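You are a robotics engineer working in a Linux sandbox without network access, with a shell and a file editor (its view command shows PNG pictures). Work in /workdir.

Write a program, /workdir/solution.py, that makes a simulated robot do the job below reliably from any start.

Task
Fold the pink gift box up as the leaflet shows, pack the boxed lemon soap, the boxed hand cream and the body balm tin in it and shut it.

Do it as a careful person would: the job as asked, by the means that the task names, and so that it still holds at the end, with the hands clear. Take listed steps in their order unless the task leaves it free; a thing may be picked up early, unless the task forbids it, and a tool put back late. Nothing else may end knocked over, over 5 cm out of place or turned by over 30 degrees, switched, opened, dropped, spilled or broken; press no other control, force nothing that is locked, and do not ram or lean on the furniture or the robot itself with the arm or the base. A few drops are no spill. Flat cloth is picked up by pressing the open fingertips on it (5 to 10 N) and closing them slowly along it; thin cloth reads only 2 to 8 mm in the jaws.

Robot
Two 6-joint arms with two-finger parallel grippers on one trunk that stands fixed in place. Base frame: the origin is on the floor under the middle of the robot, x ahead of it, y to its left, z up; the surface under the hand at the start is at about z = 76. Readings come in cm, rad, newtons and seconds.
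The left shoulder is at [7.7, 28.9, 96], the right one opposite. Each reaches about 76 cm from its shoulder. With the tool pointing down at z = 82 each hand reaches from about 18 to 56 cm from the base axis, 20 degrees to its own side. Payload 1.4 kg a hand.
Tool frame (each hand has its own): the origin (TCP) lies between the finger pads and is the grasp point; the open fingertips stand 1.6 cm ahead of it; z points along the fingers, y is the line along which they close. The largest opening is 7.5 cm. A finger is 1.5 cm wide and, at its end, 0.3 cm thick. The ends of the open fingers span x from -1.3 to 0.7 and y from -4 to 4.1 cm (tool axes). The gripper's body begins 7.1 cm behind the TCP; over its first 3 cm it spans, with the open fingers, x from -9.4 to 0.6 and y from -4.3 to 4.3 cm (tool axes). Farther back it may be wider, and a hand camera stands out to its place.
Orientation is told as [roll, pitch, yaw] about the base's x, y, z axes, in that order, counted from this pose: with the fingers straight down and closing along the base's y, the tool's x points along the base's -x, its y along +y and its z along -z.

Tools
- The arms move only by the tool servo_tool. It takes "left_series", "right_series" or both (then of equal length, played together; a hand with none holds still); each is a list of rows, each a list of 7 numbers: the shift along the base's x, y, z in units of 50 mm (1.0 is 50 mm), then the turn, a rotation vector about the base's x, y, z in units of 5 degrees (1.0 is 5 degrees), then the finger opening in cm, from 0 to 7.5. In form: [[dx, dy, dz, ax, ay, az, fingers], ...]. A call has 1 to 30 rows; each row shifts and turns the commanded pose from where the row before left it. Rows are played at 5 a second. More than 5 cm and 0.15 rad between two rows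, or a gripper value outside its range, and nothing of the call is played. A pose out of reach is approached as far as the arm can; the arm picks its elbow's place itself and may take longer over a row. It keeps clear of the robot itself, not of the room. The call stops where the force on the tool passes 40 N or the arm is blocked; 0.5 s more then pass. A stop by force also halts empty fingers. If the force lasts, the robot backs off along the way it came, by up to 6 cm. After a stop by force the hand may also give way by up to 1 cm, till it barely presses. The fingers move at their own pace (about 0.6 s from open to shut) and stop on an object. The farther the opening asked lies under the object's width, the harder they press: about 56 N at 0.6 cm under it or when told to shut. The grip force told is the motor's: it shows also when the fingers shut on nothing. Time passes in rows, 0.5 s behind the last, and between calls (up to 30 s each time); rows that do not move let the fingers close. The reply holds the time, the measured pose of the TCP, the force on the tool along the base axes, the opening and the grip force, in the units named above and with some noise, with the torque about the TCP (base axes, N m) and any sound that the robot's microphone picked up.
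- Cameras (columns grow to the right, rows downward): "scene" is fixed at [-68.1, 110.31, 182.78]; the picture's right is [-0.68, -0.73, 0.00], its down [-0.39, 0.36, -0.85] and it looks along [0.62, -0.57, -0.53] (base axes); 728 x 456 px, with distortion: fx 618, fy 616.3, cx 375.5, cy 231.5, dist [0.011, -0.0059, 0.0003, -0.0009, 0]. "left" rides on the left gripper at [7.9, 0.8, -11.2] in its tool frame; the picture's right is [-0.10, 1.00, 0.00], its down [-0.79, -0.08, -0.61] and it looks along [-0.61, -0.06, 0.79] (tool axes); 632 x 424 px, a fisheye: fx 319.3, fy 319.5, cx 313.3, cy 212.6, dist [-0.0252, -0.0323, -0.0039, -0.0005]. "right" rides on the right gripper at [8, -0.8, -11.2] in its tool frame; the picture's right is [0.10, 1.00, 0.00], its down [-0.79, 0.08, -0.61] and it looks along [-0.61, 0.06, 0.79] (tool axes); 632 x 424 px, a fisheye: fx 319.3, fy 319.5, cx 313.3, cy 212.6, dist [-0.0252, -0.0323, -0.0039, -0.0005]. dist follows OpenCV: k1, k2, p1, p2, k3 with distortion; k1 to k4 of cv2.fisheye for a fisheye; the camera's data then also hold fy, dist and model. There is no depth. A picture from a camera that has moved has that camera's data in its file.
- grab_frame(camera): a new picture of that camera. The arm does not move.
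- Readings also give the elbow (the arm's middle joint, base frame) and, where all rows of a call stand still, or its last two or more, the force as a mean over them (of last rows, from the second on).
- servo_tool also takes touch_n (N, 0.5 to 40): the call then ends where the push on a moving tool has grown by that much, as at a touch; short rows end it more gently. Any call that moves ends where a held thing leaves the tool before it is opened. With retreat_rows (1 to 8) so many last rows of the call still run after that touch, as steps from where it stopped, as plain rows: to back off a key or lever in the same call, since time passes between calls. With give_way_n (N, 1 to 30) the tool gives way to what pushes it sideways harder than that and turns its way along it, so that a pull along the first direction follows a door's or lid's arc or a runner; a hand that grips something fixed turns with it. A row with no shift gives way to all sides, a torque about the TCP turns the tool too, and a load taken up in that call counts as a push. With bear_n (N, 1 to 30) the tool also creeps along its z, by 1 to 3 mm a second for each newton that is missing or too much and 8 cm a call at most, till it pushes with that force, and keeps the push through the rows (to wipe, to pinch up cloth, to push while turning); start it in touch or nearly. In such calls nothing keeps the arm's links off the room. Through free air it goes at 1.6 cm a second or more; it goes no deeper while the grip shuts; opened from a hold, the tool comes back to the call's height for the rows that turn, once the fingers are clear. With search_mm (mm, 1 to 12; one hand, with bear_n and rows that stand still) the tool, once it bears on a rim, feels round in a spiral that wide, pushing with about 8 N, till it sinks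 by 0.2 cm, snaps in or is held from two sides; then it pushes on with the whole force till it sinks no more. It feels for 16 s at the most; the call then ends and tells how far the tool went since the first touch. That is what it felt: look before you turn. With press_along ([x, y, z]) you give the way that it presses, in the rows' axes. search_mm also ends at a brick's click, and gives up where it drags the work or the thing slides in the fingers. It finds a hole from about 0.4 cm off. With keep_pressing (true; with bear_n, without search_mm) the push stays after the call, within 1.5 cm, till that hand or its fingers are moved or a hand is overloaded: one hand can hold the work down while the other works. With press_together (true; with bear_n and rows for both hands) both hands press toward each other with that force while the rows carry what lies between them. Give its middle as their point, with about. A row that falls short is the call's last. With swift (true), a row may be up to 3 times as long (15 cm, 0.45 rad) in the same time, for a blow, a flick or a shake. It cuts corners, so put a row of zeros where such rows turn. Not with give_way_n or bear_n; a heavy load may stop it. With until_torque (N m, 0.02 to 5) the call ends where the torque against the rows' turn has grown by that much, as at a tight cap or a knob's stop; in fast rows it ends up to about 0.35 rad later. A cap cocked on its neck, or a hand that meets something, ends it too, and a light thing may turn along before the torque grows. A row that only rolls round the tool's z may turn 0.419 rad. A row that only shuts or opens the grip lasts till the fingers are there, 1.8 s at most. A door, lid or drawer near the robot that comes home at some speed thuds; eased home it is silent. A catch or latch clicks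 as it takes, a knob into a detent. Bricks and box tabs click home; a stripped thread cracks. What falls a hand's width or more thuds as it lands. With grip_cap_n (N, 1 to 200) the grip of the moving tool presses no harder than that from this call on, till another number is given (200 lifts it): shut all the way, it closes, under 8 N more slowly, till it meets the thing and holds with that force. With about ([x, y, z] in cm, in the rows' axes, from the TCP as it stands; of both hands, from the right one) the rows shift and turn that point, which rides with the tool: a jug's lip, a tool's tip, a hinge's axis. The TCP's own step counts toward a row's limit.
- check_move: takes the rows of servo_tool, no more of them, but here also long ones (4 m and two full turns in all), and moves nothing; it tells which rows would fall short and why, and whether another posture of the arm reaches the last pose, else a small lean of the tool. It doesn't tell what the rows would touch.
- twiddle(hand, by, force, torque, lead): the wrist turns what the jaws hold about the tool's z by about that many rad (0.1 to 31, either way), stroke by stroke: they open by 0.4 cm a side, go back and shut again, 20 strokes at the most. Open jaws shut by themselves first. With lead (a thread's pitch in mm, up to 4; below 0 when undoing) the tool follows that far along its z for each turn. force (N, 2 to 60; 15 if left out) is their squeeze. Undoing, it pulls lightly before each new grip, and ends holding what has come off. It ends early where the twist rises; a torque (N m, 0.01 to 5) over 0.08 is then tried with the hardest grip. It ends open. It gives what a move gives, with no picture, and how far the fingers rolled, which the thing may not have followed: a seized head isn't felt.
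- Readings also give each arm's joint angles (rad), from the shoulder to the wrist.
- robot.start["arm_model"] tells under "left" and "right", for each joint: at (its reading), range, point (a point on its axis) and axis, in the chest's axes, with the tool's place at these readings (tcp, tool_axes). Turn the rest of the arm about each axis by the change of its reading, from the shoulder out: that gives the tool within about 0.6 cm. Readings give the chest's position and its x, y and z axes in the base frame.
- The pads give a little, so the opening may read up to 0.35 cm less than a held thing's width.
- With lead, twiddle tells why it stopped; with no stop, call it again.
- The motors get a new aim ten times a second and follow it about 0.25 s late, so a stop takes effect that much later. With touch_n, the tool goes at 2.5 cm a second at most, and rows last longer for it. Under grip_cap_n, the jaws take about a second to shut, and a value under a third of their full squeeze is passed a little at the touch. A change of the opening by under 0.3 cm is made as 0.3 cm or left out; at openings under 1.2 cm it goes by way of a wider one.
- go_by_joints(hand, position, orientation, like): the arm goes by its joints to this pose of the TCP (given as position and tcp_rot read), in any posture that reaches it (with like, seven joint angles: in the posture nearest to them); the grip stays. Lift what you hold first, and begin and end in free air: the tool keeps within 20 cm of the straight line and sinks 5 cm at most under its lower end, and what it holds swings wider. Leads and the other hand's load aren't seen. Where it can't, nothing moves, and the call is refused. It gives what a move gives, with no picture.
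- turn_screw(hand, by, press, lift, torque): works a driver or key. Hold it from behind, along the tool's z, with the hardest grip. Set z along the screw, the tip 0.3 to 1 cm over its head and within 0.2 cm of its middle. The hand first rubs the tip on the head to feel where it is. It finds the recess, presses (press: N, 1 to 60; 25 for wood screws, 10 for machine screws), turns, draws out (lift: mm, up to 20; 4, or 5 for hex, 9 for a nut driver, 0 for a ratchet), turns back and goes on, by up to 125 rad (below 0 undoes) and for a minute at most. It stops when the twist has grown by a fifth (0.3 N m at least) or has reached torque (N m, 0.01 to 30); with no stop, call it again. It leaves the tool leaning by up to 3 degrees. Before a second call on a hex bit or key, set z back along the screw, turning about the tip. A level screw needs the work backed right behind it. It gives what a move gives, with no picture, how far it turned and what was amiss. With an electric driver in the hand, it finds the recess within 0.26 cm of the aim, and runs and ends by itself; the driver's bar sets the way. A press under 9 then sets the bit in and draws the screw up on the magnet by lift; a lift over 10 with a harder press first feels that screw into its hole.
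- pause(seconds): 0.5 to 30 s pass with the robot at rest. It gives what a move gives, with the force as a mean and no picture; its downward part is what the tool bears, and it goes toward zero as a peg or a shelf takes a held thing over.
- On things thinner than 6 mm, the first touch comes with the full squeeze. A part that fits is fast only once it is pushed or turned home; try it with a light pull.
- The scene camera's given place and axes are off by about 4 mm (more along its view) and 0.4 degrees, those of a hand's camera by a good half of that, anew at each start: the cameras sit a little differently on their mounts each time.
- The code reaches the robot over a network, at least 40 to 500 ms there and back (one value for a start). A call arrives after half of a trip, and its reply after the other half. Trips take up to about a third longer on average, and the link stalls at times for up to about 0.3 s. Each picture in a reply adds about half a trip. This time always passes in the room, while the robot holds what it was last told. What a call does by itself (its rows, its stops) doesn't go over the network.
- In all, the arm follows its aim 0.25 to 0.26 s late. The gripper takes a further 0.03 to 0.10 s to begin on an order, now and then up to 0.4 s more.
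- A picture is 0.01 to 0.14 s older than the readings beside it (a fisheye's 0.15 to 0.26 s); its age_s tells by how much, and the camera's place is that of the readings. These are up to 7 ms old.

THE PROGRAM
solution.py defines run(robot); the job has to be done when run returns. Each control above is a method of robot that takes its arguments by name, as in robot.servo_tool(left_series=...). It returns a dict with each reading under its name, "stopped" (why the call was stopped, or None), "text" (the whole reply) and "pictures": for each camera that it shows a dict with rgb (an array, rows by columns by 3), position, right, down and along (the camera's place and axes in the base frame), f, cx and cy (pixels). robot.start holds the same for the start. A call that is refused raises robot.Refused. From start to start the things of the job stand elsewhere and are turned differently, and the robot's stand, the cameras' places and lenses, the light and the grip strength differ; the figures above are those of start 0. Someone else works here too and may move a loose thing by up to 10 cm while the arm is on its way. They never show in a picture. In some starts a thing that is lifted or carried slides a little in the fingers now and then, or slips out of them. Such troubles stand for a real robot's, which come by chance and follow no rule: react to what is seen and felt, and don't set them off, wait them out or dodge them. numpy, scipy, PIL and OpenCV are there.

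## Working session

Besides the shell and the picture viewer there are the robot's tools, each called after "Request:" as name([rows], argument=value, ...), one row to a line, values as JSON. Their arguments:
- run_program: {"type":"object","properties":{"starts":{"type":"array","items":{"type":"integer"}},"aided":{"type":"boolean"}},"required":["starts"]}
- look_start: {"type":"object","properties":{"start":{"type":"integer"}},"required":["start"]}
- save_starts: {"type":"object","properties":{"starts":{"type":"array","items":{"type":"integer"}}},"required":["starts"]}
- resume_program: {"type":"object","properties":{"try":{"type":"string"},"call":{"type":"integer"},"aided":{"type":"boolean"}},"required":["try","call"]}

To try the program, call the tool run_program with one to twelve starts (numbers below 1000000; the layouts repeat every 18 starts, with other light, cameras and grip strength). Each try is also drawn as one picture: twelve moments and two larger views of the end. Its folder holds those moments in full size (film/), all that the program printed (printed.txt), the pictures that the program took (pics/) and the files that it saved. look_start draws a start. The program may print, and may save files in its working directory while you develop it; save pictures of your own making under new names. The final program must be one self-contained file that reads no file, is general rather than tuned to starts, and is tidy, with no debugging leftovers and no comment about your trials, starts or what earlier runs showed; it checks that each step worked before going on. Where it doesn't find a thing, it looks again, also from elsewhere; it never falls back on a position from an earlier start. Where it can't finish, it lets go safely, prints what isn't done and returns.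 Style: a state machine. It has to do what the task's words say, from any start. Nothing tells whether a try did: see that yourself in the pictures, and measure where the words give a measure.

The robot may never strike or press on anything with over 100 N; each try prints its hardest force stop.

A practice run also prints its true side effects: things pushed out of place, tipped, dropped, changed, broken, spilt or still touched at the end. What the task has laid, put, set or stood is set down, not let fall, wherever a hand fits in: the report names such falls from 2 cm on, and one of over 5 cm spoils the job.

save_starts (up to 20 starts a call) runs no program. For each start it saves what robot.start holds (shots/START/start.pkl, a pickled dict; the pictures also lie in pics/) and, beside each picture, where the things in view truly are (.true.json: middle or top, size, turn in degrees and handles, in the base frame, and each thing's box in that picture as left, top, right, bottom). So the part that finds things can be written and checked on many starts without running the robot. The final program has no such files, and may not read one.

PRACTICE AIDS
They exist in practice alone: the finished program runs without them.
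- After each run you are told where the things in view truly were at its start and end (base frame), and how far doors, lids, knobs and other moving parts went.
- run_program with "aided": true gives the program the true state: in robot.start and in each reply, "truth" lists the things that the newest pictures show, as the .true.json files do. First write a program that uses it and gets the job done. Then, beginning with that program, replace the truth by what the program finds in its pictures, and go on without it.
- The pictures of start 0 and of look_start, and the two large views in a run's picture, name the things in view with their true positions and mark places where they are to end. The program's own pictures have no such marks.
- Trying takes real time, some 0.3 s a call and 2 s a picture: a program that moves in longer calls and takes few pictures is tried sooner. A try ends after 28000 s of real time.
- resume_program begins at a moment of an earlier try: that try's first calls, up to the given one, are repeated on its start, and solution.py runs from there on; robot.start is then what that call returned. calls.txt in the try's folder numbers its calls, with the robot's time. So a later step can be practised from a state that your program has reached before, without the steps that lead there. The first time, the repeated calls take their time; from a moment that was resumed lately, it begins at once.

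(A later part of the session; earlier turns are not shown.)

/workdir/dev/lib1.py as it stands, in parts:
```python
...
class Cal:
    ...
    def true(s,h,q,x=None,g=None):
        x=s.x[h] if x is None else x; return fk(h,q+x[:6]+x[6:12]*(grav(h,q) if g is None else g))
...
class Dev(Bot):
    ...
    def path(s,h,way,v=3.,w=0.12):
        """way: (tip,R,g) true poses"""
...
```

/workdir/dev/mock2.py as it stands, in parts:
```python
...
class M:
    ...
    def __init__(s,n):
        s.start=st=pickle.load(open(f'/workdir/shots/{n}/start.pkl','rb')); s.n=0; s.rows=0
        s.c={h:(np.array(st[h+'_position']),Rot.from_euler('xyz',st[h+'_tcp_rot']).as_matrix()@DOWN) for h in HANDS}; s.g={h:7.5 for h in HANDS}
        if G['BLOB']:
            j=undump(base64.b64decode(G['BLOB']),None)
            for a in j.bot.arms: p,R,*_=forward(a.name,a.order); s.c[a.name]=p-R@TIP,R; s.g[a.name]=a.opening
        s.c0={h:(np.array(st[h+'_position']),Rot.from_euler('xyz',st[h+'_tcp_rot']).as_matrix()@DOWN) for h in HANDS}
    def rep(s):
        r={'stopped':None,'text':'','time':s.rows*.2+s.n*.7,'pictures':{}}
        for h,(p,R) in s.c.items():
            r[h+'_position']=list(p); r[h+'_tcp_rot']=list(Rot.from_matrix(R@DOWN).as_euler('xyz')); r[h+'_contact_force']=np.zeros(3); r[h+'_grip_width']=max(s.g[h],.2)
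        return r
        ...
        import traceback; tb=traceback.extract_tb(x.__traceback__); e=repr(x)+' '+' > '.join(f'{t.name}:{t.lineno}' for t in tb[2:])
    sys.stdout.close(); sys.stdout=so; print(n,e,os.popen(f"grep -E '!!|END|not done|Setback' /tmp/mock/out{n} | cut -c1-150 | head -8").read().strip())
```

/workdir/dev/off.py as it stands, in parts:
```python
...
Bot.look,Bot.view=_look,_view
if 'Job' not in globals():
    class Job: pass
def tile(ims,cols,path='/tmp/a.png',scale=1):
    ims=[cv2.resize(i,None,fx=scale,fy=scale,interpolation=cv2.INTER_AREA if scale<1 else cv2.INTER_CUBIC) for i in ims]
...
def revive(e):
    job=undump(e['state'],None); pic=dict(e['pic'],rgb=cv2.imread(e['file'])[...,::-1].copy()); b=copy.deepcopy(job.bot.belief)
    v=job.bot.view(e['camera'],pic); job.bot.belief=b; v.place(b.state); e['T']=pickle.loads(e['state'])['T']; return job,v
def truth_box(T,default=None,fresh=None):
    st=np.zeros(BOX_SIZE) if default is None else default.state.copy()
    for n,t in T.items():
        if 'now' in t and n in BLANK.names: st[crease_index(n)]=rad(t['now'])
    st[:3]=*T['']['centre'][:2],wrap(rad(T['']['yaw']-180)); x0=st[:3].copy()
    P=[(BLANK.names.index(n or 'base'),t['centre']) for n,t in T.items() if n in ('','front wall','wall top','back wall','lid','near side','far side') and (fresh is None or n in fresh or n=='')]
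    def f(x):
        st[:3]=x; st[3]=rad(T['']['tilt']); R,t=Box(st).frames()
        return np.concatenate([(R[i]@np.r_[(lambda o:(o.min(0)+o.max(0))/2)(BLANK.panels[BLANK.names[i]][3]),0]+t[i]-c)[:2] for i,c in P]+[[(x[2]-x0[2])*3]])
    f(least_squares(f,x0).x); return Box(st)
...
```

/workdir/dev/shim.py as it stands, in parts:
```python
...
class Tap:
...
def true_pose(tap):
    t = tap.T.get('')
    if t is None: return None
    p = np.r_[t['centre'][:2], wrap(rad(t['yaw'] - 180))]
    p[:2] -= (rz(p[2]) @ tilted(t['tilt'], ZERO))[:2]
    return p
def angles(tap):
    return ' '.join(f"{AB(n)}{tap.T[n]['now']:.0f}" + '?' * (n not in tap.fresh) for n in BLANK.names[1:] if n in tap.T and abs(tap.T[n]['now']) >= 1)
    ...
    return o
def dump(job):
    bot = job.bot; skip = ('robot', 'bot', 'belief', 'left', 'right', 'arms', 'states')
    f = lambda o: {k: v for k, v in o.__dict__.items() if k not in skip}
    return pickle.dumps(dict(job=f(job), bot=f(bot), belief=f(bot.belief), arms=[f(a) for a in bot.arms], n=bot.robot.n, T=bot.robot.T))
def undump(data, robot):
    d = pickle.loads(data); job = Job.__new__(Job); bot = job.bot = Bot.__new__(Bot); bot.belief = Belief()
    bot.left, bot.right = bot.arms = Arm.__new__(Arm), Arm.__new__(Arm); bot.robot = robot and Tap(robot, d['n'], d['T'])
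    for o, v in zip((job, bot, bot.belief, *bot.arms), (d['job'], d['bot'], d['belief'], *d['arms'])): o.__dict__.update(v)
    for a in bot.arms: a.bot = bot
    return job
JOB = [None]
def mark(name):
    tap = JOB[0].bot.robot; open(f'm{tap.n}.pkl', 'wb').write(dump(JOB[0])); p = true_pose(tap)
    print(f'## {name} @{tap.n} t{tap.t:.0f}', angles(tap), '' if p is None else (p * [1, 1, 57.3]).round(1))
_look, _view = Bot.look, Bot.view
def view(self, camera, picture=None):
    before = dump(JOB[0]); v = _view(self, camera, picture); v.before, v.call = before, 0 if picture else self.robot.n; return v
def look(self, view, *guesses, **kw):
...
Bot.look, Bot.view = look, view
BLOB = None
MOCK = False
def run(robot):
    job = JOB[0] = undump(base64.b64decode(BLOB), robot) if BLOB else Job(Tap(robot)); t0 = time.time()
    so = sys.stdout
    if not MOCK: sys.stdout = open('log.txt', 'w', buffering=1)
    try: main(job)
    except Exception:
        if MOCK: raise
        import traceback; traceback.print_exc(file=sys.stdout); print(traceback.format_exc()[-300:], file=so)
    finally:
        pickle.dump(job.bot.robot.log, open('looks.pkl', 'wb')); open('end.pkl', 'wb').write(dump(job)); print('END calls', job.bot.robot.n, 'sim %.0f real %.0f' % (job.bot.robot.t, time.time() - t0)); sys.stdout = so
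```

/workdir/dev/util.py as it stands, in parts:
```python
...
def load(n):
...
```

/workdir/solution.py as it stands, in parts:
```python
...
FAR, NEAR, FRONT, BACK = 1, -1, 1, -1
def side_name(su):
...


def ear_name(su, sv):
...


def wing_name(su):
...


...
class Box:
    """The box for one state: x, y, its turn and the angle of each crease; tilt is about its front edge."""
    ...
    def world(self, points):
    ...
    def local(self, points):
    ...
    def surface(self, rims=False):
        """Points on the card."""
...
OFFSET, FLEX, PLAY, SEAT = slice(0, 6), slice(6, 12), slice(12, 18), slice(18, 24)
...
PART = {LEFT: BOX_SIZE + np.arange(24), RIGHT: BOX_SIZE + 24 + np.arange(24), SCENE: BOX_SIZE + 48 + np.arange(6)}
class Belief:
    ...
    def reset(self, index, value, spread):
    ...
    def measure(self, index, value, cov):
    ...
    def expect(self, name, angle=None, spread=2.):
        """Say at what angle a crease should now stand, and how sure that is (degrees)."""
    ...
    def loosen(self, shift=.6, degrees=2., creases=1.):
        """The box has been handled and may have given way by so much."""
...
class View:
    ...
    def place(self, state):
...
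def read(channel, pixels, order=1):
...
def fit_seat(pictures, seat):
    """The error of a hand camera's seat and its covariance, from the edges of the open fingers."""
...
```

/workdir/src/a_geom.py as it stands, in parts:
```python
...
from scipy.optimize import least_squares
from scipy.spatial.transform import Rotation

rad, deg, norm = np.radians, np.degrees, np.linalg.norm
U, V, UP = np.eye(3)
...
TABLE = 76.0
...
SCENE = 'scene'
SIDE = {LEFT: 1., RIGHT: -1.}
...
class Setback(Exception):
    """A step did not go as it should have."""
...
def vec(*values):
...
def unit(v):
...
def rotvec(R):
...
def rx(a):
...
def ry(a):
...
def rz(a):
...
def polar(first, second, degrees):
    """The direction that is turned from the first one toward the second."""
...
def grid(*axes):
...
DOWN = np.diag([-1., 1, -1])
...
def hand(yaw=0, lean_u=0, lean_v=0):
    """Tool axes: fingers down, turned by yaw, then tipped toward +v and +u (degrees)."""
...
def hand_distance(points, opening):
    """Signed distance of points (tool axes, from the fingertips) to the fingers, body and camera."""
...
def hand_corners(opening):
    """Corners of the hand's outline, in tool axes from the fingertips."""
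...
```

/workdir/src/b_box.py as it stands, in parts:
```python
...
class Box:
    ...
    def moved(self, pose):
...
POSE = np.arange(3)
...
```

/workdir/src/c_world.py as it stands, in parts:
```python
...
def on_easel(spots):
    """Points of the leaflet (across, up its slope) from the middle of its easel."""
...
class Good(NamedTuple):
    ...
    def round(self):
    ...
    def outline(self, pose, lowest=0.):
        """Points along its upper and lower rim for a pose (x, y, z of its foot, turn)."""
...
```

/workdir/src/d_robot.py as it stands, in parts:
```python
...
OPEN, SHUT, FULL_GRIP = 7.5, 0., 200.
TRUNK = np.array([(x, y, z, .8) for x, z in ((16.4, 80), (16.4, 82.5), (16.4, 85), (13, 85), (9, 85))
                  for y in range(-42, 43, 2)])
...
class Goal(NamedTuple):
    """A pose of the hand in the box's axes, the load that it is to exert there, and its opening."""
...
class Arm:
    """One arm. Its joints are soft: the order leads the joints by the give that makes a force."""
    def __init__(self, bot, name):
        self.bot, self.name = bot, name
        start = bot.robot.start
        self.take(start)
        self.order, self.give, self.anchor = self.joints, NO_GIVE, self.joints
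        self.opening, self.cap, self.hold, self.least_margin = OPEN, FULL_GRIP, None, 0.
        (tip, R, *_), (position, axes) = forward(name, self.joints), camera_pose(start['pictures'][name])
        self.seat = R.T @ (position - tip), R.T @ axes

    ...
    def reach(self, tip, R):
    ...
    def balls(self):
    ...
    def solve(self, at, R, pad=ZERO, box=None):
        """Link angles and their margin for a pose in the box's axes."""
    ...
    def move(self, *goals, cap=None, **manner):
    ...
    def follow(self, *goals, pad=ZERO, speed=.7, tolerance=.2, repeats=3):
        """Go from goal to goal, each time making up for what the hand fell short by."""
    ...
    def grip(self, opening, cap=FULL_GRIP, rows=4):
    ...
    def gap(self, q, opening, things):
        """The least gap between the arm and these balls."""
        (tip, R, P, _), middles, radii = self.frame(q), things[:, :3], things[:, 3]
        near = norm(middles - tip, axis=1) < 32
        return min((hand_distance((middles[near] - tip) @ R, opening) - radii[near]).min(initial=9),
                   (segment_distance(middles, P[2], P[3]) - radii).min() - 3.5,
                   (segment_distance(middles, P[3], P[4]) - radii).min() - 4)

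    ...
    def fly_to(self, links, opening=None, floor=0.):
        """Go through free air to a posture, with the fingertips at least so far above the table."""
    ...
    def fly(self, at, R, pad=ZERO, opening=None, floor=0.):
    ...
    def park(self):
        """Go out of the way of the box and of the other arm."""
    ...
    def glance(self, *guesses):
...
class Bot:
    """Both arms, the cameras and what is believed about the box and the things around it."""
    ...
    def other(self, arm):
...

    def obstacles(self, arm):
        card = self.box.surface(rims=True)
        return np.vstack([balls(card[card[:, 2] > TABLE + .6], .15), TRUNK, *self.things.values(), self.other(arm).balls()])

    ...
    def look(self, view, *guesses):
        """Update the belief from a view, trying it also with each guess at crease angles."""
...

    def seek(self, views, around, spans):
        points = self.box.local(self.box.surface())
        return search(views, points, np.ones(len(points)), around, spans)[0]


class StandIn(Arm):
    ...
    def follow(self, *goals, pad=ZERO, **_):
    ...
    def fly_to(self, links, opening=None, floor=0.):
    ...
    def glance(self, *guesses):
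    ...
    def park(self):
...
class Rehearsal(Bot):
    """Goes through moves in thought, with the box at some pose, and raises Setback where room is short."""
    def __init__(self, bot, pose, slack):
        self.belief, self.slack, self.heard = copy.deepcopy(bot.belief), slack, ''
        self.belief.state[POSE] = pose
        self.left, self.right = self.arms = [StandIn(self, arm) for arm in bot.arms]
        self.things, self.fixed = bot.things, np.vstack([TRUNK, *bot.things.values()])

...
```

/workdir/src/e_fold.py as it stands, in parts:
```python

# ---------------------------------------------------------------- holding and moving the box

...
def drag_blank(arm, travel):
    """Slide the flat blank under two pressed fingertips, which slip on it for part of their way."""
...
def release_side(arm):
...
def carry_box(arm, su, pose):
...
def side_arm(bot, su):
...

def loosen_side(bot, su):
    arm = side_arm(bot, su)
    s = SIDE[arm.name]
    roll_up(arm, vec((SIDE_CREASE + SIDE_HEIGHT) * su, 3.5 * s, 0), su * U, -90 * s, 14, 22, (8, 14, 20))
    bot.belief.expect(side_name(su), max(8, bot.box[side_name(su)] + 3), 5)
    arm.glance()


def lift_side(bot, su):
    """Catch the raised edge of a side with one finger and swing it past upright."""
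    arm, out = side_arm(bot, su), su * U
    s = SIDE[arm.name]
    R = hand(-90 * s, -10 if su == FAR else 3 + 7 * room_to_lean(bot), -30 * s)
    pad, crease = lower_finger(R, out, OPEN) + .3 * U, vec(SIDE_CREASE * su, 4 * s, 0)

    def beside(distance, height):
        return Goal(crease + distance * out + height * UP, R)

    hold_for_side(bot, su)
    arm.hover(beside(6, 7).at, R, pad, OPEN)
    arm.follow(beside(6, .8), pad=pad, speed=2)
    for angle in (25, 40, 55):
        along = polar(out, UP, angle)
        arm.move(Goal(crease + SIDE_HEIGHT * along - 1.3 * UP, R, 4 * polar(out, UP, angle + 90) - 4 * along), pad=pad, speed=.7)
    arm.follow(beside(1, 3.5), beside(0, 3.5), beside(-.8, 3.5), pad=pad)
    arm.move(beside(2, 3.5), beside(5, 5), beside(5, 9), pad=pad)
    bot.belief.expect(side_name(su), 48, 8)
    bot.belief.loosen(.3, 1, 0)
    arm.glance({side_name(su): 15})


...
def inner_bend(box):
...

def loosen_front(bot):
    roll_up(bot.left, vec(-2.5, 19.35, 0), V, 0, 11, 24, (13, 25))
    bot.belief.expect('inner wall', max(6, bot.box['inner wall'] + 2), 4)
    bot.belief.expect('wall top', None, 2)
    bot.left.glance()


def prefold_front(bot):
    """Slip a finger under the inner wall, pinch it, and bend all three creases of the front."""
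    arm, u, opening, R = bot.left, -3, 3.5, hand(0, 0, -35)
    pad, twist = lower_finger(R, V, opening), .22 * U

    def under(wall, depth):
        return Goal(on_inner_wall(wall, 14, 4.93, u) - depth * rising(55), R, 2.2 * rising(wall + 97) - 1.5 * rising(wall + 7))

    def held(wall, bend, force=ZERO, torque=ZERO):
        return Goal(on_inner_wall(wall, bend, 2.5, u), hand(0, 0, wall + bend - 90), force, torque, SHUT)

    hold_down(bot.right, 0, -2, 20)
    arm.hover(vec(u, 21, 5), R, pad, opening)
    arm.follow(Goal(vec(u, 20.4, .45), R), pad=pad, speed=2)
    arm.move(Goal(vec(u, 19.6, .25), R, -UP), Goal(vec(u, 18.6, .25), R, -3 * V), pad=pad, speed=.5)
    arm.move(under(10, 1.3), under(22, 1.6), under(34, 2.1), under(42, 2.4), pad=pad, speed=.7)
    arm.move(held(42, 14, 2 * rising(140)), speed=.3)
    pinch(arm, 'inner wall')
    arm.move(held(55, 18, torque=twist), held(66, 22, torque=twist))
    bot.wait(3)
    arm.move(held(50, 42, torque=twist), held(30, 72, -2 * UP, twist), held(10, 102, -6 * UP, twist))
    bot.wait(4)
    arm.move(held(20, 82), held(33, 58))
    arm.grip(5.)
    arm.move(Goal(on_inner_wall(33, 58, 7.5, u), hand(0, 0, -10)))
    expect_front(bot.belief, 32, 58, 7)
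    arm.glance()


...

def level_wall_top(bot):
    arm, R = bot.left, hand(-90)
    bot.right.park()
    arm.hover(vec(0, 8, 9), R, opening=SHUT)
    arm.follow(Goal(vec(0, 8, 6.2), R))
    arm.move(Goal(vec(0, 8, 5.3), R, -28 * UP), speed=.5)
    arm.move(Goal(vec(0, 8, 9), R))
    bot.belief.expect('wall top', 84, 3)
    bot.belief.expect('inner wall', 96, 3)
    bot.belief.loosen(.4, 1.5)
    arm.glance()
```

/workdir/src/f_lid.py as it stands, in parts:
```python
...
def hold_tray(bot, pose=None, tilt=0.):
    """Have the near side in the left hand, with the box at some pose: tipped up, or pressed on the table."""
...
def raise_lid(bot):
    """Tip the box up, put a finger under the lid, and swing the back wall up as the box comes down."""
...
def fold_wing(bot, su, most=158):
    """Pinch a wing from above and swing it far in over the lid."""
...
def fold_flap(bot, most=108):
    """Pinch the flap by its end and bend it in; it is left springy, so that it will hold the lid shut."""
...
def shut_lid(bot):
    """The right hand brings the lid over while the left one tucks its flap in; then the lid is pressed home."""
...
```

```bash
cd /workdir; python3 - <<'E'
def sub(f,*pairs):
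    s=open(f).read()
    for a,b in pairs:
        assert s.count(a)==1,(f,a,s.count(a)); s=s.replace(a,b)
    open(f,'w').write(s)
sub('src/d_robot.py',
("self.opening, self.cap, self.hold, self.least_margin = OPEN, FULL_GRIP, None, 0.","self.opening, self.cap, self.least_margin = OPEN, FULL_GRIP, 0.\n        self.hold, self.load = None, np.zeros((0, 3))"),
("        return min((hand_distance((middles[near] - tip) @ R, opening) - radii[near]).min(initial=9),\n",
 "        close = (middles[near] - tip) @ R\n        return min((hand_distance(close, opening) - radii[near]).min(initial=9),\n                   (cdist(self.load, close) - radii[near]).min(initial=9),\n"),
("    def seek(self, views",'''    def can(self, routine, pose, slack):
        """Whether the arms would have room for a routine with the box at some pose."""
        try:
            routine(Rehearsal(self, pose, slack))
        except Setback:
            return False
        return True

    def seek(self, views'''),
("self.things, self.fixed = bot.things, np.vstack([TRUNK, *bot.things.values()])","self.things, self.fixed = bot.things, bot.fixtures()"),
("    def obstacles(self, arm):","    def fixtures(self):\n        return np.vstack([TRUNK, *self.things.values()])\n\n    def obstacles(self, arm):"),
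("TRUNK, *self.things.values(), self.other(arm).balls()])","self.fixtures(), self.other(arm).balls()])"),
)
sub('src/a_geom.py',("from scipy.spatial.transform","from scipy.spatial.distance import cdist\nfrom scipy.spatial.transform"))
E
cat > src/g_pack.py <<'E'


# ---------------------------------------------------------------- packing

GRASP_HEIGHT, CARRY_HEIGHT = .7, 8.
SPOTS = {CREAM: ((5, 0, 90),), TIN: tuple((-2.8, 3.5, a) for a in range(0, 180, 30)), SOAP: ((-2.5, -3.8, 0), (-3.3, -3.2, 90))}
OTHER_SPOTS = tuple(itertools.product(np.arange(-4.5, 5, 1.5), np.arange(-5, 5, 1.5), (0, 90)))
FREE_FLOOR = np.array([(-7.6, -8), (7.6, 6.9)])


class Grasp(NamedTuple):
    """How an arm is to take a good (base frame) and where it is to set it down (the box's axes)."""
    arm: Arm
    tip: np.ndarray
    R: np.ndarray
    spot: Goal


def grasp_axes(azimuth, across, along):
    """A hand that closes across some direction, tipped across and along that direction (degrees)."""
    return rz(rad(azimuth)) @ rx(rad(across)) @ ry(rad(along)) @ DOWN


def on_free_floor(box, good, pose):
    """Whether a good lies in the box where neither the wings nor the flap will meet it."""
    points = box.local(good.outline(pose))
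    return (points[:, :2] > FREE_FLOOR[0]).all() and (points[:, :2] < FREE_FLOOR[1]).all() and points[:, 2].max() < 4.4


def find_spot(bot, arm, good, along, things):
    """The place in the box where a hand that is tipped so far can set the good down, or None."""
    box, others = bot.box, np.vstack([b for name, b in bot.things.items() if name != good.name] + [TRUNK])
    for spots in (SPOTS[good], OTHER_SPOTS):
        found = []
        for u, v, angle in spots:
            pose = np.r_[box.world(vec(u, v, .3)), box.state[2] + rad(angle)]
            if on_free_floor(box, good, pose) and cdist(good.balls(pose)[:, :3], others[:, :3]).min() > 2.9:
                for R in (grasp_axes(angle + flip, 0, along) for flip in (0, 180)):
                    at = vec(u, v, .3 + GRASP_HEIGHT)
                    postures, margins = zip(*(arm.solve(at + rise * UP, R) for rise in (0, 3, 7)))
                    if min(margins) > .13:
                        gap = min(arm.gap(q, good.size[1] + 1, things) for q in postures)
                        found.append((min(gap, 1.3) + .1 * min(*margins, .5), Goal(at, R)))
        room, spot = max(found, key=lambda entry: entry[0], default=(0, None))
        if room > .45:
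            return spot
    return None


def plan_grasp(bot, good, pose, arms):
    """The most upright way to take a good and put it in the box, or None if it lies too awkwardly."""
    card = bot.box.surface(rims=True)
    things = np.vstack([balls(card[card[:, 2] > TABLE + .6], .14), TRUNK,
                        *(b for name, b in bot.things.items() if name not in (good.name, 'strip'))])
    tip, opening = pose[:3] + GRASP_HEIGHT * UP, min(OPEN, good.size[1] + 2)
    azimuths = range(0, 360, 15) if good.round else (deg(pose[3]), deg(pose[3]) + 180)
    spot_for = functools.lru_cache(None)(lambda arm, along: find_spot(bot, arm, good, along, things))
    most = 0 if good.round else deg(np.arctan(1 / good.size[1]))
    tips = [(a, b) for a in range(-18, 19, 3) for b in range(-35, 36, 5) if abs(a) <= most]
    for across, along in sorted(tips, key=lambda tip: abs(tip[0]) + .5 * abs(tip[1])):
        found = []
        for arm, azimuth in itertools.product(arms, azimuths):
            R = grasp_axes(azimuth, across, along)
            postures, margins = zip(*(arm.reach(tip + rise * UP, R) for rise in (0, 5)))
            if (min(margins) > .1 and (hand_corners(opening)[4:] @ R.T + tip)[:, 2].min() > pose[2] + .3
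                    and min(arm.gap(q, opening, things) for q in postures) > .3 and spot_for(arm, along)):
                found.append((min(margins), Grasp(arm, tip, R, spot_for(arm, along))))
        if found:
            return max(found, key=lambda entry: entry[0])[1]
    return None


def in_box_axes(box, tip, R):
    return Goal(box.local(tip), box.axes.T @ R)


def raised(goal, height):
    return goal._replace(at=goal.at + height * UP)


def pack_good(bot, good, grasp):
    """Take a good from where the hand hovers over it, and set it down in the box."""
    arm, width, spot = grasp.arm, good.size[1], grasp.spot
    goal = in_box_axes(bot.box, grasp.tip, grasp.R)

    def check_hold():
        if abs(arm.width - width) > .8:
            raise Setback(f'the {good.name} is not in the fingers')

    arm.follow(raised(goal, 2.5), speed=2, repeats=1)
    arm.follow(goal, speed=1.5, tolerance=.3, repeats=2)
    arm.grip(SHUT, 25, rows=6)
    check_hold()
    arm.load = (good.outline(vec(0, 0, -GRASP_HEIGHT, np.arctan2(grasp.R[1, 0], grasp.R[0, 0])))) @ grasp.R
    del bot.things[good.name]
    arm.move(raised(goal, 2.5), speed=1)
    check_hold()
    arm.move(Goal(vec(*goal.at[:2] - 3 * unit(goal.at[:2]), CARRY_HEIGHT), goal.R), speed=2)
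    check_hold()
    arm.fly(vec(*spot.at[:2], CARRY_HEIGHT), spot.R, floor=CARRY_HEIGHT - 1)
    check_hold()
    before = bot.box.place
    arm.glance()
    if norm(bot.box.place - before) > 1:
        arm.fly(vec(*spot.at[:2], CARRY_HEIGHT), spot.R, floor=CARRY_HEIGHT - 1)
    arm.follow(raised(spot, 6), raised(spot, 3), speed=2, repeats=1)
    arm.follow(spot, speed=1, repeats=1)
    check_hold()
    arm.load = arm.load[:0]
    arm.grip(width + 1, rows=3)
    arm.move(raised(spot, 7), speed=2.5)


def draw_nearer(bot, good, pose):
    """Hook a fingertip behind one end of a good and draw that end toward the robot."""
    arm = bot.left if pose[1] > 0 else bot.right
    toward = unit(vec(6, 30 * SIDE[arm.name], 0) - pose[:3] * (U + V))
    along = polar(U, V, deg(pose[3]))
    along *= np.sign(along @ toward) * (not good.round)
    behind = unit(-toward + (toward @ along) * along)
    start = pose[:3] + along * (good.size[0] / 2 - 1.2) + behind * (good.size[1] / 2 + 1.5) + 1. * UP
    end = start - behind * (1.5 + .5 * good.size[0])
    things = np.vstack([b for name, b in bot.things.items() if name not in (good.name, 'strip')])
    for lean, yaw in itertools.product(range(10, 56, 5), (90, -90, 0)):
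        R = rz(np.arctan2(-toward[1], -toward[0])) @ hand(yaw, lean)
        postures, margins = zip(*(arm.reach(p, R) for p in (start + 4 * UP, start, end)))
        if min(margins) > .08 and min(arm.gap(q, SHUT, things) for q in postures) > 0:
            start, end = (in_box_axes(bot.box, p, R) for p in (start, end))
            bot.other(arm).park()
            arm.fly(*raised(start, 4)[:2], opening=SHUT)
            arm.follow(raised(start, 2.5), start, repeats=2)
            arm.follow(*(start._replace(at=p) for p in np.linspace(start.at, end.at, 4)[1:]), repeats=1)
            arm.move(Goal(end.at + .2 * (start.at - end.at) + UP, end.R), raised(end, 6))
            return arm
    raise Setback(f'the {good.name} is out of reach')
E
cat > src/h_job.py <<'E'


# ---------------------------------------------------------------- the job

class State(enum.Enum):
    SURVEY = 'the box and the things around it are found'
    SIDES = 'the sides are up'
    EARS = 'the ears are turned in'
    FRONT_WALL = 'the front wall is rolled over the ears and locked'
    BACK_WALL = 'the back wall is up'
    WINGS = 'the wings of the lid are turned in'
    FLAP = 'the flap of the lid is turned in'
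    PACK = 'the goods are packed'
    LID = 'the lid is shut'
    RECOVER = 'the hands have let go'
    DONE = 'the hands are clear'


class GiveUp(Exception):
    """A step has been tried too often."""


SIDE_STATIONS = {FAR: (32.5, -7, 0), NEAR: (38.5, -8, 0)}
EAR_STATION, FRONT_STATION, LID_STATION = (33.5, -10.4, 0), (32, -15, 0), (33, -7, 0)
WING_STATION, WING_TILT, FLAP_STATION, SHUT_STATION = (33, 1, -25), 15, (33, -2, -3), (33, -8, 0)
SURVEY_POSES = ((35, 6, 93, 0, 25, 0), (33, 6, 87, -80, 0, -10), (31, 4, 84, 20, -5, -25))
LEAFLET_POSES = (((27, 24, 98), 35, 15), ((24, 16, 100), 45, 30), ((24, 30, 100), 15, 30))
GOODS_POSES = ((40, 8, 92, 30), (42, 22, 92, 25), (34, 14, 100, 20), (28, 8, 95, 0))


def pose_distance(a, b):
    return norm((a - b) * (1, 1, 25))


class Job:
    """The state machine. Each state does one piece of work, looks at the result and names the next state."""

    def __init__(self, robot):
        self.bot, self.tries, self.goods = Bot(robot), collections.Counter(), {}
        self.state, self.interrupted, self.side_order, self.packed = State.SURVEY, None, (FAR, NEAR), set()

    def run(self):
        work = {State.SURVEY: self.survey, State.SIDES: self.raise_sides, State.EARS: self.turn_ears,
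                State.FRONT_WALL: self.fold_front, State.BACK_WALL: self.raise_back, State.WINGS: self.turn_wings,
                State.FLAP: self.turn_flap, State.PACK: self.pack, State.LID: self.shut, State.RECOVER: self.recover}
        try:
            while self.state is not State.DONE:
                try:
                    self.state = work[self.state]()
                except (Setback, self.bot.robot.Refused) as trouble:
                    print(f'Setback: {trouble}.')
                    self.count('recovering', most=25)
                    self.interrupted = self.interrupted if self.state is State.RECOVER else self.state
                    self.state = State.RECOVER
        except GiveUp as reason:
            steps = list(State)[:-2]
            first = steps.index(self.interrupted if self.state is State.RECOVER else self.state)
            print(f'Stopped: {reason}. Not done: ' + '; '.join(step.value for step in steps[first:]) + '.')
        self.let_go()

    @property
    def box(self):
        return self.bot.box

    def count(self, *what, most):
        self.tries[what] += 1
        if self.tries[what] > most:
            raise GiveUp(' '.join(map(str, what)) + f' was tried {most} times')

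    # ------------------------------------------------------------ looking around

    def look_from(self, arm, tip, R, opening):
        """A view from a pose in the base frame, or None if the arm has no room there."""
        links, margin = arm.reach(vec(*tip), R)
        if margin < .08 or arm.room(links, opening, self.bot.obstacles(arm)) < 1.5:
            return None
        arm.fly_to(links, opening)
        view = self.bot.view(arm.name)
        view.fit = self.bot.look(view)
        return view

    def survey(self):
        bot = self.bot
        self.count('finding the box', most=3)
        pictures = bot.robot.start['pictures'] if self.tries['finding the box',] == 1 else {}
        views = [bot.view(camera, pictures.get(camera)) for camera in (SCENE, *HANDS)]
        bot.belief.reset(POSE, bot.seek(views, vec(35, 0, 0), (16, 24, rad(48))), (3, 3, .1))
        for view in views[1:]:
            bot.look(view)
        self.find_leaflet(views)
        for arm in bot.arms:
            s, y = SIDE[arm.name], np.clip(self.box.place[1] - 4, -8, 2)
            bot.other(arm).park()
            own = [self.look_from(arm, (x, y + s * side, z), hand(s * yaw, lean_u, s * lean_v), OPEN)
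                   for x, side, z, yaw, lean_u, lean_v in SURVEY_POSES]
            own = [view for view in own if view]
            if not any(view.fit.sound for view in own):
                raise Setback(f'the {arm.name} camera does not find the box')
            bot.belief.measure(PART[arm.name][SEAT], *fit_seat([view.picture for view in own], arm.seat))
            views += own
        for good in GOODS:
            self.find_good(good, views)
        self.mark_strip()
        self.side_order = (NEAR, FAR) if self.box.place[0] > 35 else (FAR, NEAR)
        return State.SIDES

    def find_leaflet(self, views):
        for tip, yaw, lean in LEAFLET_POSES:
            view = self.look_from(self.bot.left, tip, rz(rad(yaw)) @ hand(0, lean), SHUT)
            views = views + [view] * bool(view)
            leaflet = find_leaflet(views)
            if leaflet is not None:
                self.bot.things['leaflet'] = leaflet
                return

    def note_good(self, good, pose):
        if pose is not None:
            self.goods[good], self.bot.things[good.name] = pose, good.balls(pose)
        return pose is not None

    def find_good(self, good, views):
        """Find a good in these views or, failing that, in new ones from here and there."""
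        bot, around = self.bot, self.goods.get(good, vec(55, -3))
        for view in views:
            view.place(bot.belief.state)
        if self.note_good(good, find_good(good, views, around, 32)):
            return True
        for (x, y, z, lean), arm in itertools.product(GOODS_POSES, bot.arms[::-1]):
            bot.other(arm).park()
            view = self.look_from(arm, (x, SIDE[arm.name] * y - 4, z), hand(0, lean), SHUT)
            if view and self.note_good(good, find_good(good, [view], around, 45)):
                return True
        return False

    def mark_strip(self):
        """The goods lie in a row on a wooden strip, with tall things behind it."""
        places = np.array([pose[:3] * (U + V) for pose in self.goods.values()])
        if len(places) > 1:
            along = np.linalg.svd(places - places.mean(0))[2][0]
            axes = np.array([np.cross(along, UP) * np.sign(along[1]), along, UP])
            middle, length = places.mean(0) + TABLE * UP, np.arange(-19, 19.1, 2)
            self.bot.things['strip'] = balls(grid((-3, 0, 3), length, [.5]) @ axes + middle, .6)
            behind = np.vstack([grid([6.5], length, np.arange(1, 9, 2)), grid([9], length, np.arange(9, 17, 2))])
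            self.bot.things['behind'] = balls(behind @ axes + middle, .8)

    def look_at_box(self):
        """Look the box over from several sides, until two views agree with what is believed."""
        agreed = 0
        for (u, v, z, yaw, lean_v), arm in itertools.product(((0, 2, 17, 0, 0), (0, 6, 14, -70, -15), (-6, 10, 22, 0, 0)), self.bot.arms):
            s, self.bot.belief.cov = SIDE[arm.name], self.bot.belief.cov
            self.bot.other(arm).park()
            tip = self.box.world(vec(u, s * v, z))
            view = self.look_from(arm, (np.clip(tip[0], 27, 42), *tip[1:]), hand(s * yaw, 0, s * lean_v), SHUT)
            agreed += bool(view and view.fit.sound)
            if agreed == 2:
                return
        if not agreed:
            views = [self.bot.view(camera) for camera in (SCENE, *HANDS)]
            self.bot.belief.reset(POSE, self.bot.seek(views, vec(35, -5, 0), (18, 26, rad(60))), (3, 3, .1))
            raise Setback('the box is not seen')

    # ------------------------------------------------------------ placing the box

    def station(self, wanted, routine, leeway=2.5, tilt=0.):
        """A pose near the wanted one at which there is room for a routine; None if the box may stay."""
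        bot, box = self.bot, Box(np.r_[self.box.state[POSE], rad(tilt), self.box.state[4:]])
        here, fixtures = box.state[POSE], bot.fixtures()
        standing = any(box[side_name(su)] > 70 for su in (FAR, NEAR))
        wanted = vec(*wanted[:2], rad(wanted[2]) if standing else here[2])

        def clearance(pose):
            return (cdist(box.moved(pose).surface(rims=True), fixtures[:, :3]) - fixtures[:, 3]).min()

        def fits(pose, slack):
            needed = min(slack, clearance(here) - .3)
            return (clearance(pose) > slack and all(clearance(p) > needed for p in np.linspace(here, pose, 5)[1:-1])
                    and bot.can(routine, pose, slack))

        if pose_distance(here, wanted) < leeway and bot.can(routine, here, .2):
            return None
        offsets = grid(np.arange(-6, 6.1), np.arange(-10, 10.1, 2), rad([0, -5, 5, -10, 10]) if standing else [0])
        poses = wanted + sorted(offsets, key=lambda offset: pose_distance(offset, 0))
        for slack in (.9, .4, 0):
            pose = next((pose for pose in poses[:250] if fits(pose, slack)), None)
            if pose is not None:
                return None if pose_distance(here, pose) < leeway and bot.can(routine, here, min(slack, .2) - .1) else pose
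        if bot.can(routine, here, -.5):
            return None
        raise GiveUp('there is no place at which the arms have room')

    def moved_for(self, wanted, routine, leeway=2.5):
        """Move the box if a routine needs that, and tell whether it did."""
        pose, bot = self.station(wanted, routine, leeway), self.bot
        if pose is None:
            return False
        self.count('moving the box', most=30)
        if bot.left.hold == 'side':
            release_side(bot.left)
        standing = [su for su in (NEAR, FAR) if self.box[side_name(su)] > 70]
        if standing:
            carry_box(side_arm(bot, standing[0]), standing[0], pose)
        else:
            travel = np.r_[(pose - self.box.state[POSE])[:2], 0] / .7
            drag_blank(bot.right, travel * min(1, 12 / norm(travel)))
        return True

    # ------------------------------------------------------------ folding

    def raise_sides(self):
        todo = [su for su in self.side_order if self.box[side_name(su)] < 81]
        if not todo:
            return State.EARS
        su = todo[0]
        name = side_name(su)
        bends, lifts = self.tries['loosen_side', name], self.tries['lift_side', name]
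        loose = bends > lifts and self.box[name] > (7 if bends > lifts + 1 else 11)
        steps = (loosen_side, lift_side, crease_side)[2 if self.box[name] > 30 else int(loose):]
        if not self.moved_for(SIDE_STATIONS[su], lambda bot: [step(bot, su) for step in steps], 4 if len(steps) == 3 else 20):
            self.count(steps[0].__name__, name, most=6)
            steps[0](self.bot, su)
        return State.SIDES

    def ears_to_turn(self, ends):
        return [(su, sv) for sv in ends for su in (NEAR, FAR)
                if not 84 < self.box[ear_name(su, sv)] < 98 and self.tries['turning the', ear_name(su, sv)] < 3]

    def turn_ear(self, bot, su, sv):
        angle = bot.box[ear_name(su, sv)]
        turn_ear(bot, su, sv, 151 if angle < 72 else 60 if angle > 98 else 135)

    def turn_ears(self):
        todo = self.ears_to_turn((FRONT, BACK))
        if not todo:
            return State.FRONT_WALL
        if not self.moved_for(EAR_STATION, lambda bot: [self.turn_ear(bot, *ear) for ear in todo], 3):
            self.count('turning the', ear_name(*todo[0]), most=3)
            self.turn_ear(self.bot, *todo[0])
        return State.EARS

    def fold_front(self):
        wall, bend = self.box['front wall'], inner_bend(self.box)
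        bends, folds = self.tries['loosen_front',], self.tries['prefold_front',]
        if wall > 82 and bend > 160:
            if self.tries['level_wall_top',]:
                return State.BACK_WALL
            steps = (level_wall_top,)
        elif wall > 15 and bend > 30:
            steps = (roll_front,)
        else:
            steps = (loosen_front, prefold_front, roll_front)[int(bends >= folds + 2 and bend > 7):]
        if not self.moved_for(FRONT_STATION, lambda bot: [step(bot) for step in steps], 2.5 if len(steps) == 3 else 20):
            self.count(steps[0].__name__, most=5)
            steps[0](self.bot)
        return State.FRONT_WALL

    def raise_back(self):
        if self.box['back wall'] > 28:
            return State.WINGS
        ears = self.ears_to_turn([BACK])
        if ears:
            self.count('turning the', ear_name(*ears[0]), most=3)
            self.turn_ear(self.bot, *ears[0])
        elif not self.moved_for(LID_STATION, raise_lid):
            self.count('raising the back wall', most=4)
            raise_lid(self.bot)
        return State.BACK_WALL

    def turn_wings(self):
        todo = [su for su in (NEAR, FAR) if self.box[wing_name(su)] < 84]
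        if not todo:
            return State.FLAP

        def routine(bot):
            hold_tray(bot, bot.box.state[POSE], WING_TILT)
            for su in todo:
                fold_wing(bot, su)

        pose = self.station(WING_STATION, routine, 4, WING_TILT)
        if pose is not None or self.box['base'] < 5:
            self.bot.right.park()
            hold_tray(self.bot, self.box.state[POSE] if pose is None else pose, WING_TILT)
        self.count('turning the', wing_name(todo[0]), most=4)
        fold_wing(self.bot, todo[0])
        return State.WINGS

    def turn_flap(self):
        if self.box['flap'] > 42:
            self.bot.right.park()
            if self.bot.left.hold:
                release_side(self.bot.left)
            return State.PACK
        pose = self.station(FLAP_STATION, lambda bot: (hold_tray(bot), fold_flap(bot)), 3)
        if pose is not None or self.box['base'] > 5 or self.bot.left.hold != 'side':
            self.bot.right.park()
            hold_tray(self.bot, self.box.state[POSE] if pose is None else pose)
        self.count('turning the flap', most=4)
        fold_flap(self.bot)
        return State.FLAP

    # ------------------------------------------------------------ packing and shutting

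    def pack(self):
        bot, todo = self.bot, [good for good in GOODS if good not in self.packed]
        if not todo:
            return State.LID
        good = todo[0]
        self.count('packing the', good.name, most=10)
        if good.name not in bot.things and not self.find_good(good, [bot.view(camera) for camera in HANDS]):
            raise Setback(f'the {good.name} is not seen')
        if on_free_floor(self.box, good, self.goods[good]):
            self.packed.add(good)
            return State.PACK
        grasp = plan_grasp(bot, good, self.goods[good], bot.arms)
        if grasp is None:
            arm = draw_nearer(bot, good, self.goods[good])
            self.see_good(arm, good, self.goods[good], 10)
            return State.PACK
        arm, before = grasp.arm, self.goods[good]
        bot.other(arm).park()
        arm.fly(*raised(in_box_axes(self.box, grasp.tip, grasp.R), 5)[:2], opening=min(OPEN, good.size[1] + 3))
        if self.see_good(arm, good, before, 14) and norm((self.goods[good] - before)[:2]) < 1.5:
            grasp = plan_grasp(bot, good, self.goods[good], [arm])
            if grasp and norm(rotvec(self.box.axes @ arm.pose()[1] @ grasp.R.T)) < .45:
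                pack_good(bot, good, grasp)
                self.see_good(arm, good, self.box.world(grasp.spot.at), 8, (TABLE + .3, .3))
        return State.PACK

    def see_good(self, arm, good, around, radius, height=(TABLE + .8, .3)):
        """Look for a good from where an arm is; if it is not seen there, forget where it was."""
        view = self.bot.view(arm.name)
        self.bot.look(view)
        self.bot.things.pop(good.name, None)
        return self.note_good(good, find_good(good, [view], around, radius, height))

    def shut(self):
        if self.box['back wall'] > 80 and self.box['back wall'] + self.box['lid'] > 174:
            return State.DONE
        for good in GOODS:
            self.bot.things.pop(good.name, None)
        if not self.moved_for(SHUT_STATION, shut_lid, 7):
            self.count('shutting the lid', most=3)
            shut_lid(self.bot)
        return State.LID

    # ------------------------------------------------------------ letting go

    def let_go(self):
        """Set down what the hands hold, open them, and take them away from the box."""
        for arm in self.bot.arms[::-1]:
            for step in (self.set_down, self.draw_back, Arm.park):
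                try:
                    step(arm)
                except (Setback, self.bot.robot.Refused) as trouble:
                    print(f'While letting go: {trouble}.')

    def set_down(self, arm):
        at, R = arm.pose()
        if arm.hold == 'side' and at[2] > TRAY_GRASP.at[2] + .8:
            arm.move(TRAY_GRASP)
        elif len(arm.load) and arm.width > 2:
            arm.move(Goal(vec(*at[:2], 1), R), speed=1)
        else:
            arm.move(Goal(at, R))
        if arm.hold == 'side':
            self.bot.belief.expect('base', 0, .2)
        arm.load = arm.load[:0]
        if arm.opening < arm.width or arm.cap < FULL_GRIP:
            arm.grip(min(OPEN, arm.width + 2))

    def draw_back(self, arm):
        (at, R), arm.hold = arm.pose(), None
        if arm.room(arm.links(), arm.opening, self.bot.obstacles(arm)) < 1.5:
            arm.move(Goal(at - 4 * R[:, 2] + UP, R))

    def recover(self):
        self.let_go()
        if self.interrupted is not State.SURVEY:
            self.bot.belief.loosen(2, 6, 6)
            self.look_at_box()
        return self.interrupted


def run(robot):
    Job(robot).run()
E
cd dev; python3 - <<'E'
s=open('shim.py').read()
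s=s.replace("'states')","'states')")
i=s.index("BLOB = None")
s=s[:i]+'''BLOB = None
MOCK = False
STOP = None
class Halt(BaseException): pass
def traced(f):
    @functools.wraps(f)
    def g(first, *a, **k):
        bot = getattr(first, 'bot', first)
        if isinstance(bot, Rehearsal): return f(first, *a, **k)
        print(f'> {f.__name__}', *[x.name if hasattr(x, 'name') else np.round(x * [1, 1, 57.3] if f.__name__ in ('carry_box', 'hold_tray') else x, 1) if isinstance(x, np.ndarray) else x for x in a if not isinstance(x, Grasp)], f'@{bot.robot.n} t{bot.robot.t:.0f}')
        r = f(first, *a, **k); p = true_pose(bot.robot); print('  =', angles(bot.robot), '' if p is None else (p * [1, 1, 57.3]).round(1)); return r
    return g
for _n in 'drag_blank carry_box loosen_side lift_side crease_side turn_ear loosen_front prefold_front roll_front click_front level_wall_top hold_tray raise_lid fold_wing fold_flap shut_lid pack_good draw_nearer'.split():
    if _n in globals(): globals()[_n] = traced(globals()[_n])
def staged(name):
    f = getattr(Job, name)
    def g(self):
        if self.state.name == STOP: mark(STOP); raise Halt
        if getattr(self, 'marked', None) != self.state: self.marked = self.state; mark(self.state.name)
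        else: open(f'm{self.bot.robot.n}.pkl', 'wb').write(dump(self))
        return f(self)
    setattr(Job, name, g)
for _n in 'survey raise_sides turn_ears fold_front raise_back turn_wings turn_flap pack shut recover'.split(): staged(_n)
_note = Job.note_good
def note_good(self, good, pose):
    t = [v for k, v in self.bot.robot.T.items() if good.name in k]
    print('  good', good.name, None if pose is None else (pose * [1, 1, 1, 57.3]).round(1), *([t[0]['centre'], t[0]['yaw'], t[0]['tilt']] if t else [])); return _note(self, good, pose)
Job.note_good = note_good
_leaf = find_leaflet
def find_leaflet(views):
    r = _leaf(views); print('  leaflet', None if r is None else (r[-11, :2].round(1), r[0, :2].round(1))); return r
def run(robot):
    if BLOB:
        key = lambda d: norm(pickle.loads(d)['arms'][0]['joints'] - Bot(robot).left.joints) if 'pictures' in robot.start and False else abs(pickle.loads(d).get('t', 0) - robot.start.get('time', 0))
        job = undump(min(map(base64.b64decode, BLOB), key=key), robot)
    else: job = Job(Tap(robot))
    JOB[0] = job; t0 = time.time(); so = sys.stdout
    if not MOCK: sys.stdout = open('log.txt', 'w', buffering=1)
    try: (globals().get('main') or Job.run)(job)
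    except Halt: pass
    except Exception:
        if MOCK: raise
        import traceback; traceback.print_exc(file=sys.stdout); print(traceback.format_exc()[-300:], file=so)
    finally:
        pickle.dump(job.bot.robot.log, open('looks.pkl', 'wb')); open('end.pkl', 'wb').write(dump(job)); print('END', job.state.name, 'calls', job.bot.robot.n, 'sim %.0f real %.0f' % (job.bot.robot.t, time.time() - t0), angles(job.bot.robot)); sys.stdout = so
'''
s=s.replace("n=bot.robot.n, T=bot.robot.T))","n=bot.robot.n, T=bot.robot.T, t=bot.robot.t))")
s=s.replace("key = lambda d: norm(pickle.loads(d)['arms'][0]['joints'] - Bot(robot).left.joints) if 'pictures' in robot.start and False else abs(","key = lambda d: abs(")
s=s.replace('''def dump(job):''','''class Pick(pickle.Pickler):
    def persistent_id(s, o): return ('S', o.name) if isinstance(o, State) else ('G', GOODS.index(o)) if isinstance(o, Good) else None
class Unpick(pickle.Unpickler):
    def persistent_load(s, p): return State[p[1]] if p[0] == 'S' else GOODS[p[1]]
import io
def dumps(o): b = io.BytesIO(); Pick(b).dump(o); return b.getvalue()
def loads(b): return Unpick(io.BytesIO(b)).load()
def dump(job):''').replace("return pickle.dumps(dict(job","return dumps(dict(job").replace("d = pickle.loads(data)","d = loads(data)").replace("abs(pickle.loads(d)","abs(loads(d)")
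s=s.replace("    before = dump(JOB[0]); v = _view(self, camera, picture); v.before, v.call = before, 0 if picture else self.robot.n; return v","    v = _view(self, camera, picture); v.call = 0 if picture else self.robot.n; return v")
open('shim.py','w').write(s)
s=open('off.py').read().replace("pickle.loads(e['state'])","loads(e['state'])").replace("if 'Job' not in globals():\n    class Job: pass\n","Job.note_good=_note; find_leaflet=_leaf\n"); open('off.py','w').write(s)
E
cat > build.sh <<'E'
#!/bin/bash
# build.sh [STOP=STATE] [RUN_startN:CALL ...] [files.py ...] : solution = src + shim + files
cd /workdir/dev; B=""; S=""; F=""
for a in "$@"; do case $a in STOP=*) S="STOP = '${a#STOP=}'";; *:*) B="$B b'$(base64 -w0 ../runs/${a%:*}/m${a#*:}.pkl)',";; *) F="$F $a";; esac; done
cat ../src/*.py shim.py $F > ../solution.py; echo "$S" >> ../solution.py; [ -n "$B" ] && echo "BLOB = [$B]" >> ../solution.py; python3 -m py_compile ../solution.py && echo built
E
cat > mock_extra.py <<'E'
TR={}
def truth_of(n):
    T={}
    for g in glob.glob(f'/workdir/shots/{n}/pics/*.true.json'):
        for t in json.load(open(g)): T[t['name']]=t
    return T
_init=M.__init__
def init(s,n):
    _init(s,n); T=truth_of(n); s.no=n
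    for g in GOODS: t=[v for k,v in T.items() if g.name in k][0]; TR[g]=vec(*t['centre'][:2],77,rad(t['yaw']))
M.__init__=init
G['find_good']=lambda good,*a,**k: TR[good].copy()
LEAF=json.load(open('/workdir/dev/leaflets.json')) if os.path.exists('/workdir/dev/leaflets.json') else {}
def leaf(views):
    p=LEAF.get(str(G['JOB'][0].bot.robot._r.no),(45.3,37.7,5)); pts=np.vstack([on_easel(grid(np.linspace(-21,21,22),np.linspace(0,30,16))),grid(np.linspace(-9.6,9.6,11),[-21],[0])])
    return balls(pts@rz(rad(p[2])).T+vec(*p[:2],TABLE),.8)
G['find_leaflet']=leaf
_pg=G['pack_good']
def pg(bot,good,grasp):
    print('  grasp',grasp.arm.name,deg(np.arcsin(grasp.R[2,:2])).round(),grasp.spot.at); bot.robot._r.w=good.size[1]; _pg(bot,good,grasp); bot.robot._r.w=.2
    R=bot.box.axes@grasp.spot.R; TR[good]=np.r_[bot.box.world(grasp.spot.at-.7*UP),np.arctan2(R[1,0],R[0,0])]
G['pack_good']=pg
_dn=G['draw_nearer']
def dn(bot,good,pose):
    arm=_dn(bot,good,pose); toward=unit(vec(6,30*SIDE[arm.name],0)-pose[:3]*(U+V)); al=polar(U,V,deg(pose[3])); al*=np.sign(al@toward)
    TR[good]=pose+np.r_[2*toward,rad(35)*np.sign(np.cross(al,toward)[2])]; return arm
G['draw_nearer']=dn
E
sed -i "s/r\[h+'_grip_width'\]=max(s.g\[h\],.2)/r[h+'_grip_width']=max(s.g[h],getattr(s,'w',.2))/; s/j=undump(base64.b64decode(G\['BLOB'\]),None)/j=undump(base64.b64decode(G['BLOB'][0]),None)/; s/'!!|END|not done|Setback'/'!!|END|Stopped|Setback|While'/" mock2.py
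./build.sh; time python3 mock2.py 5; grep -v look /tmp/mock/out5 | head -70
```

```text
built
5 TypeError("string indices must be integers, not 'str'") truth_of:5 
real	0m0.560s
user	0m0.591s
sys	0m0.081s
```

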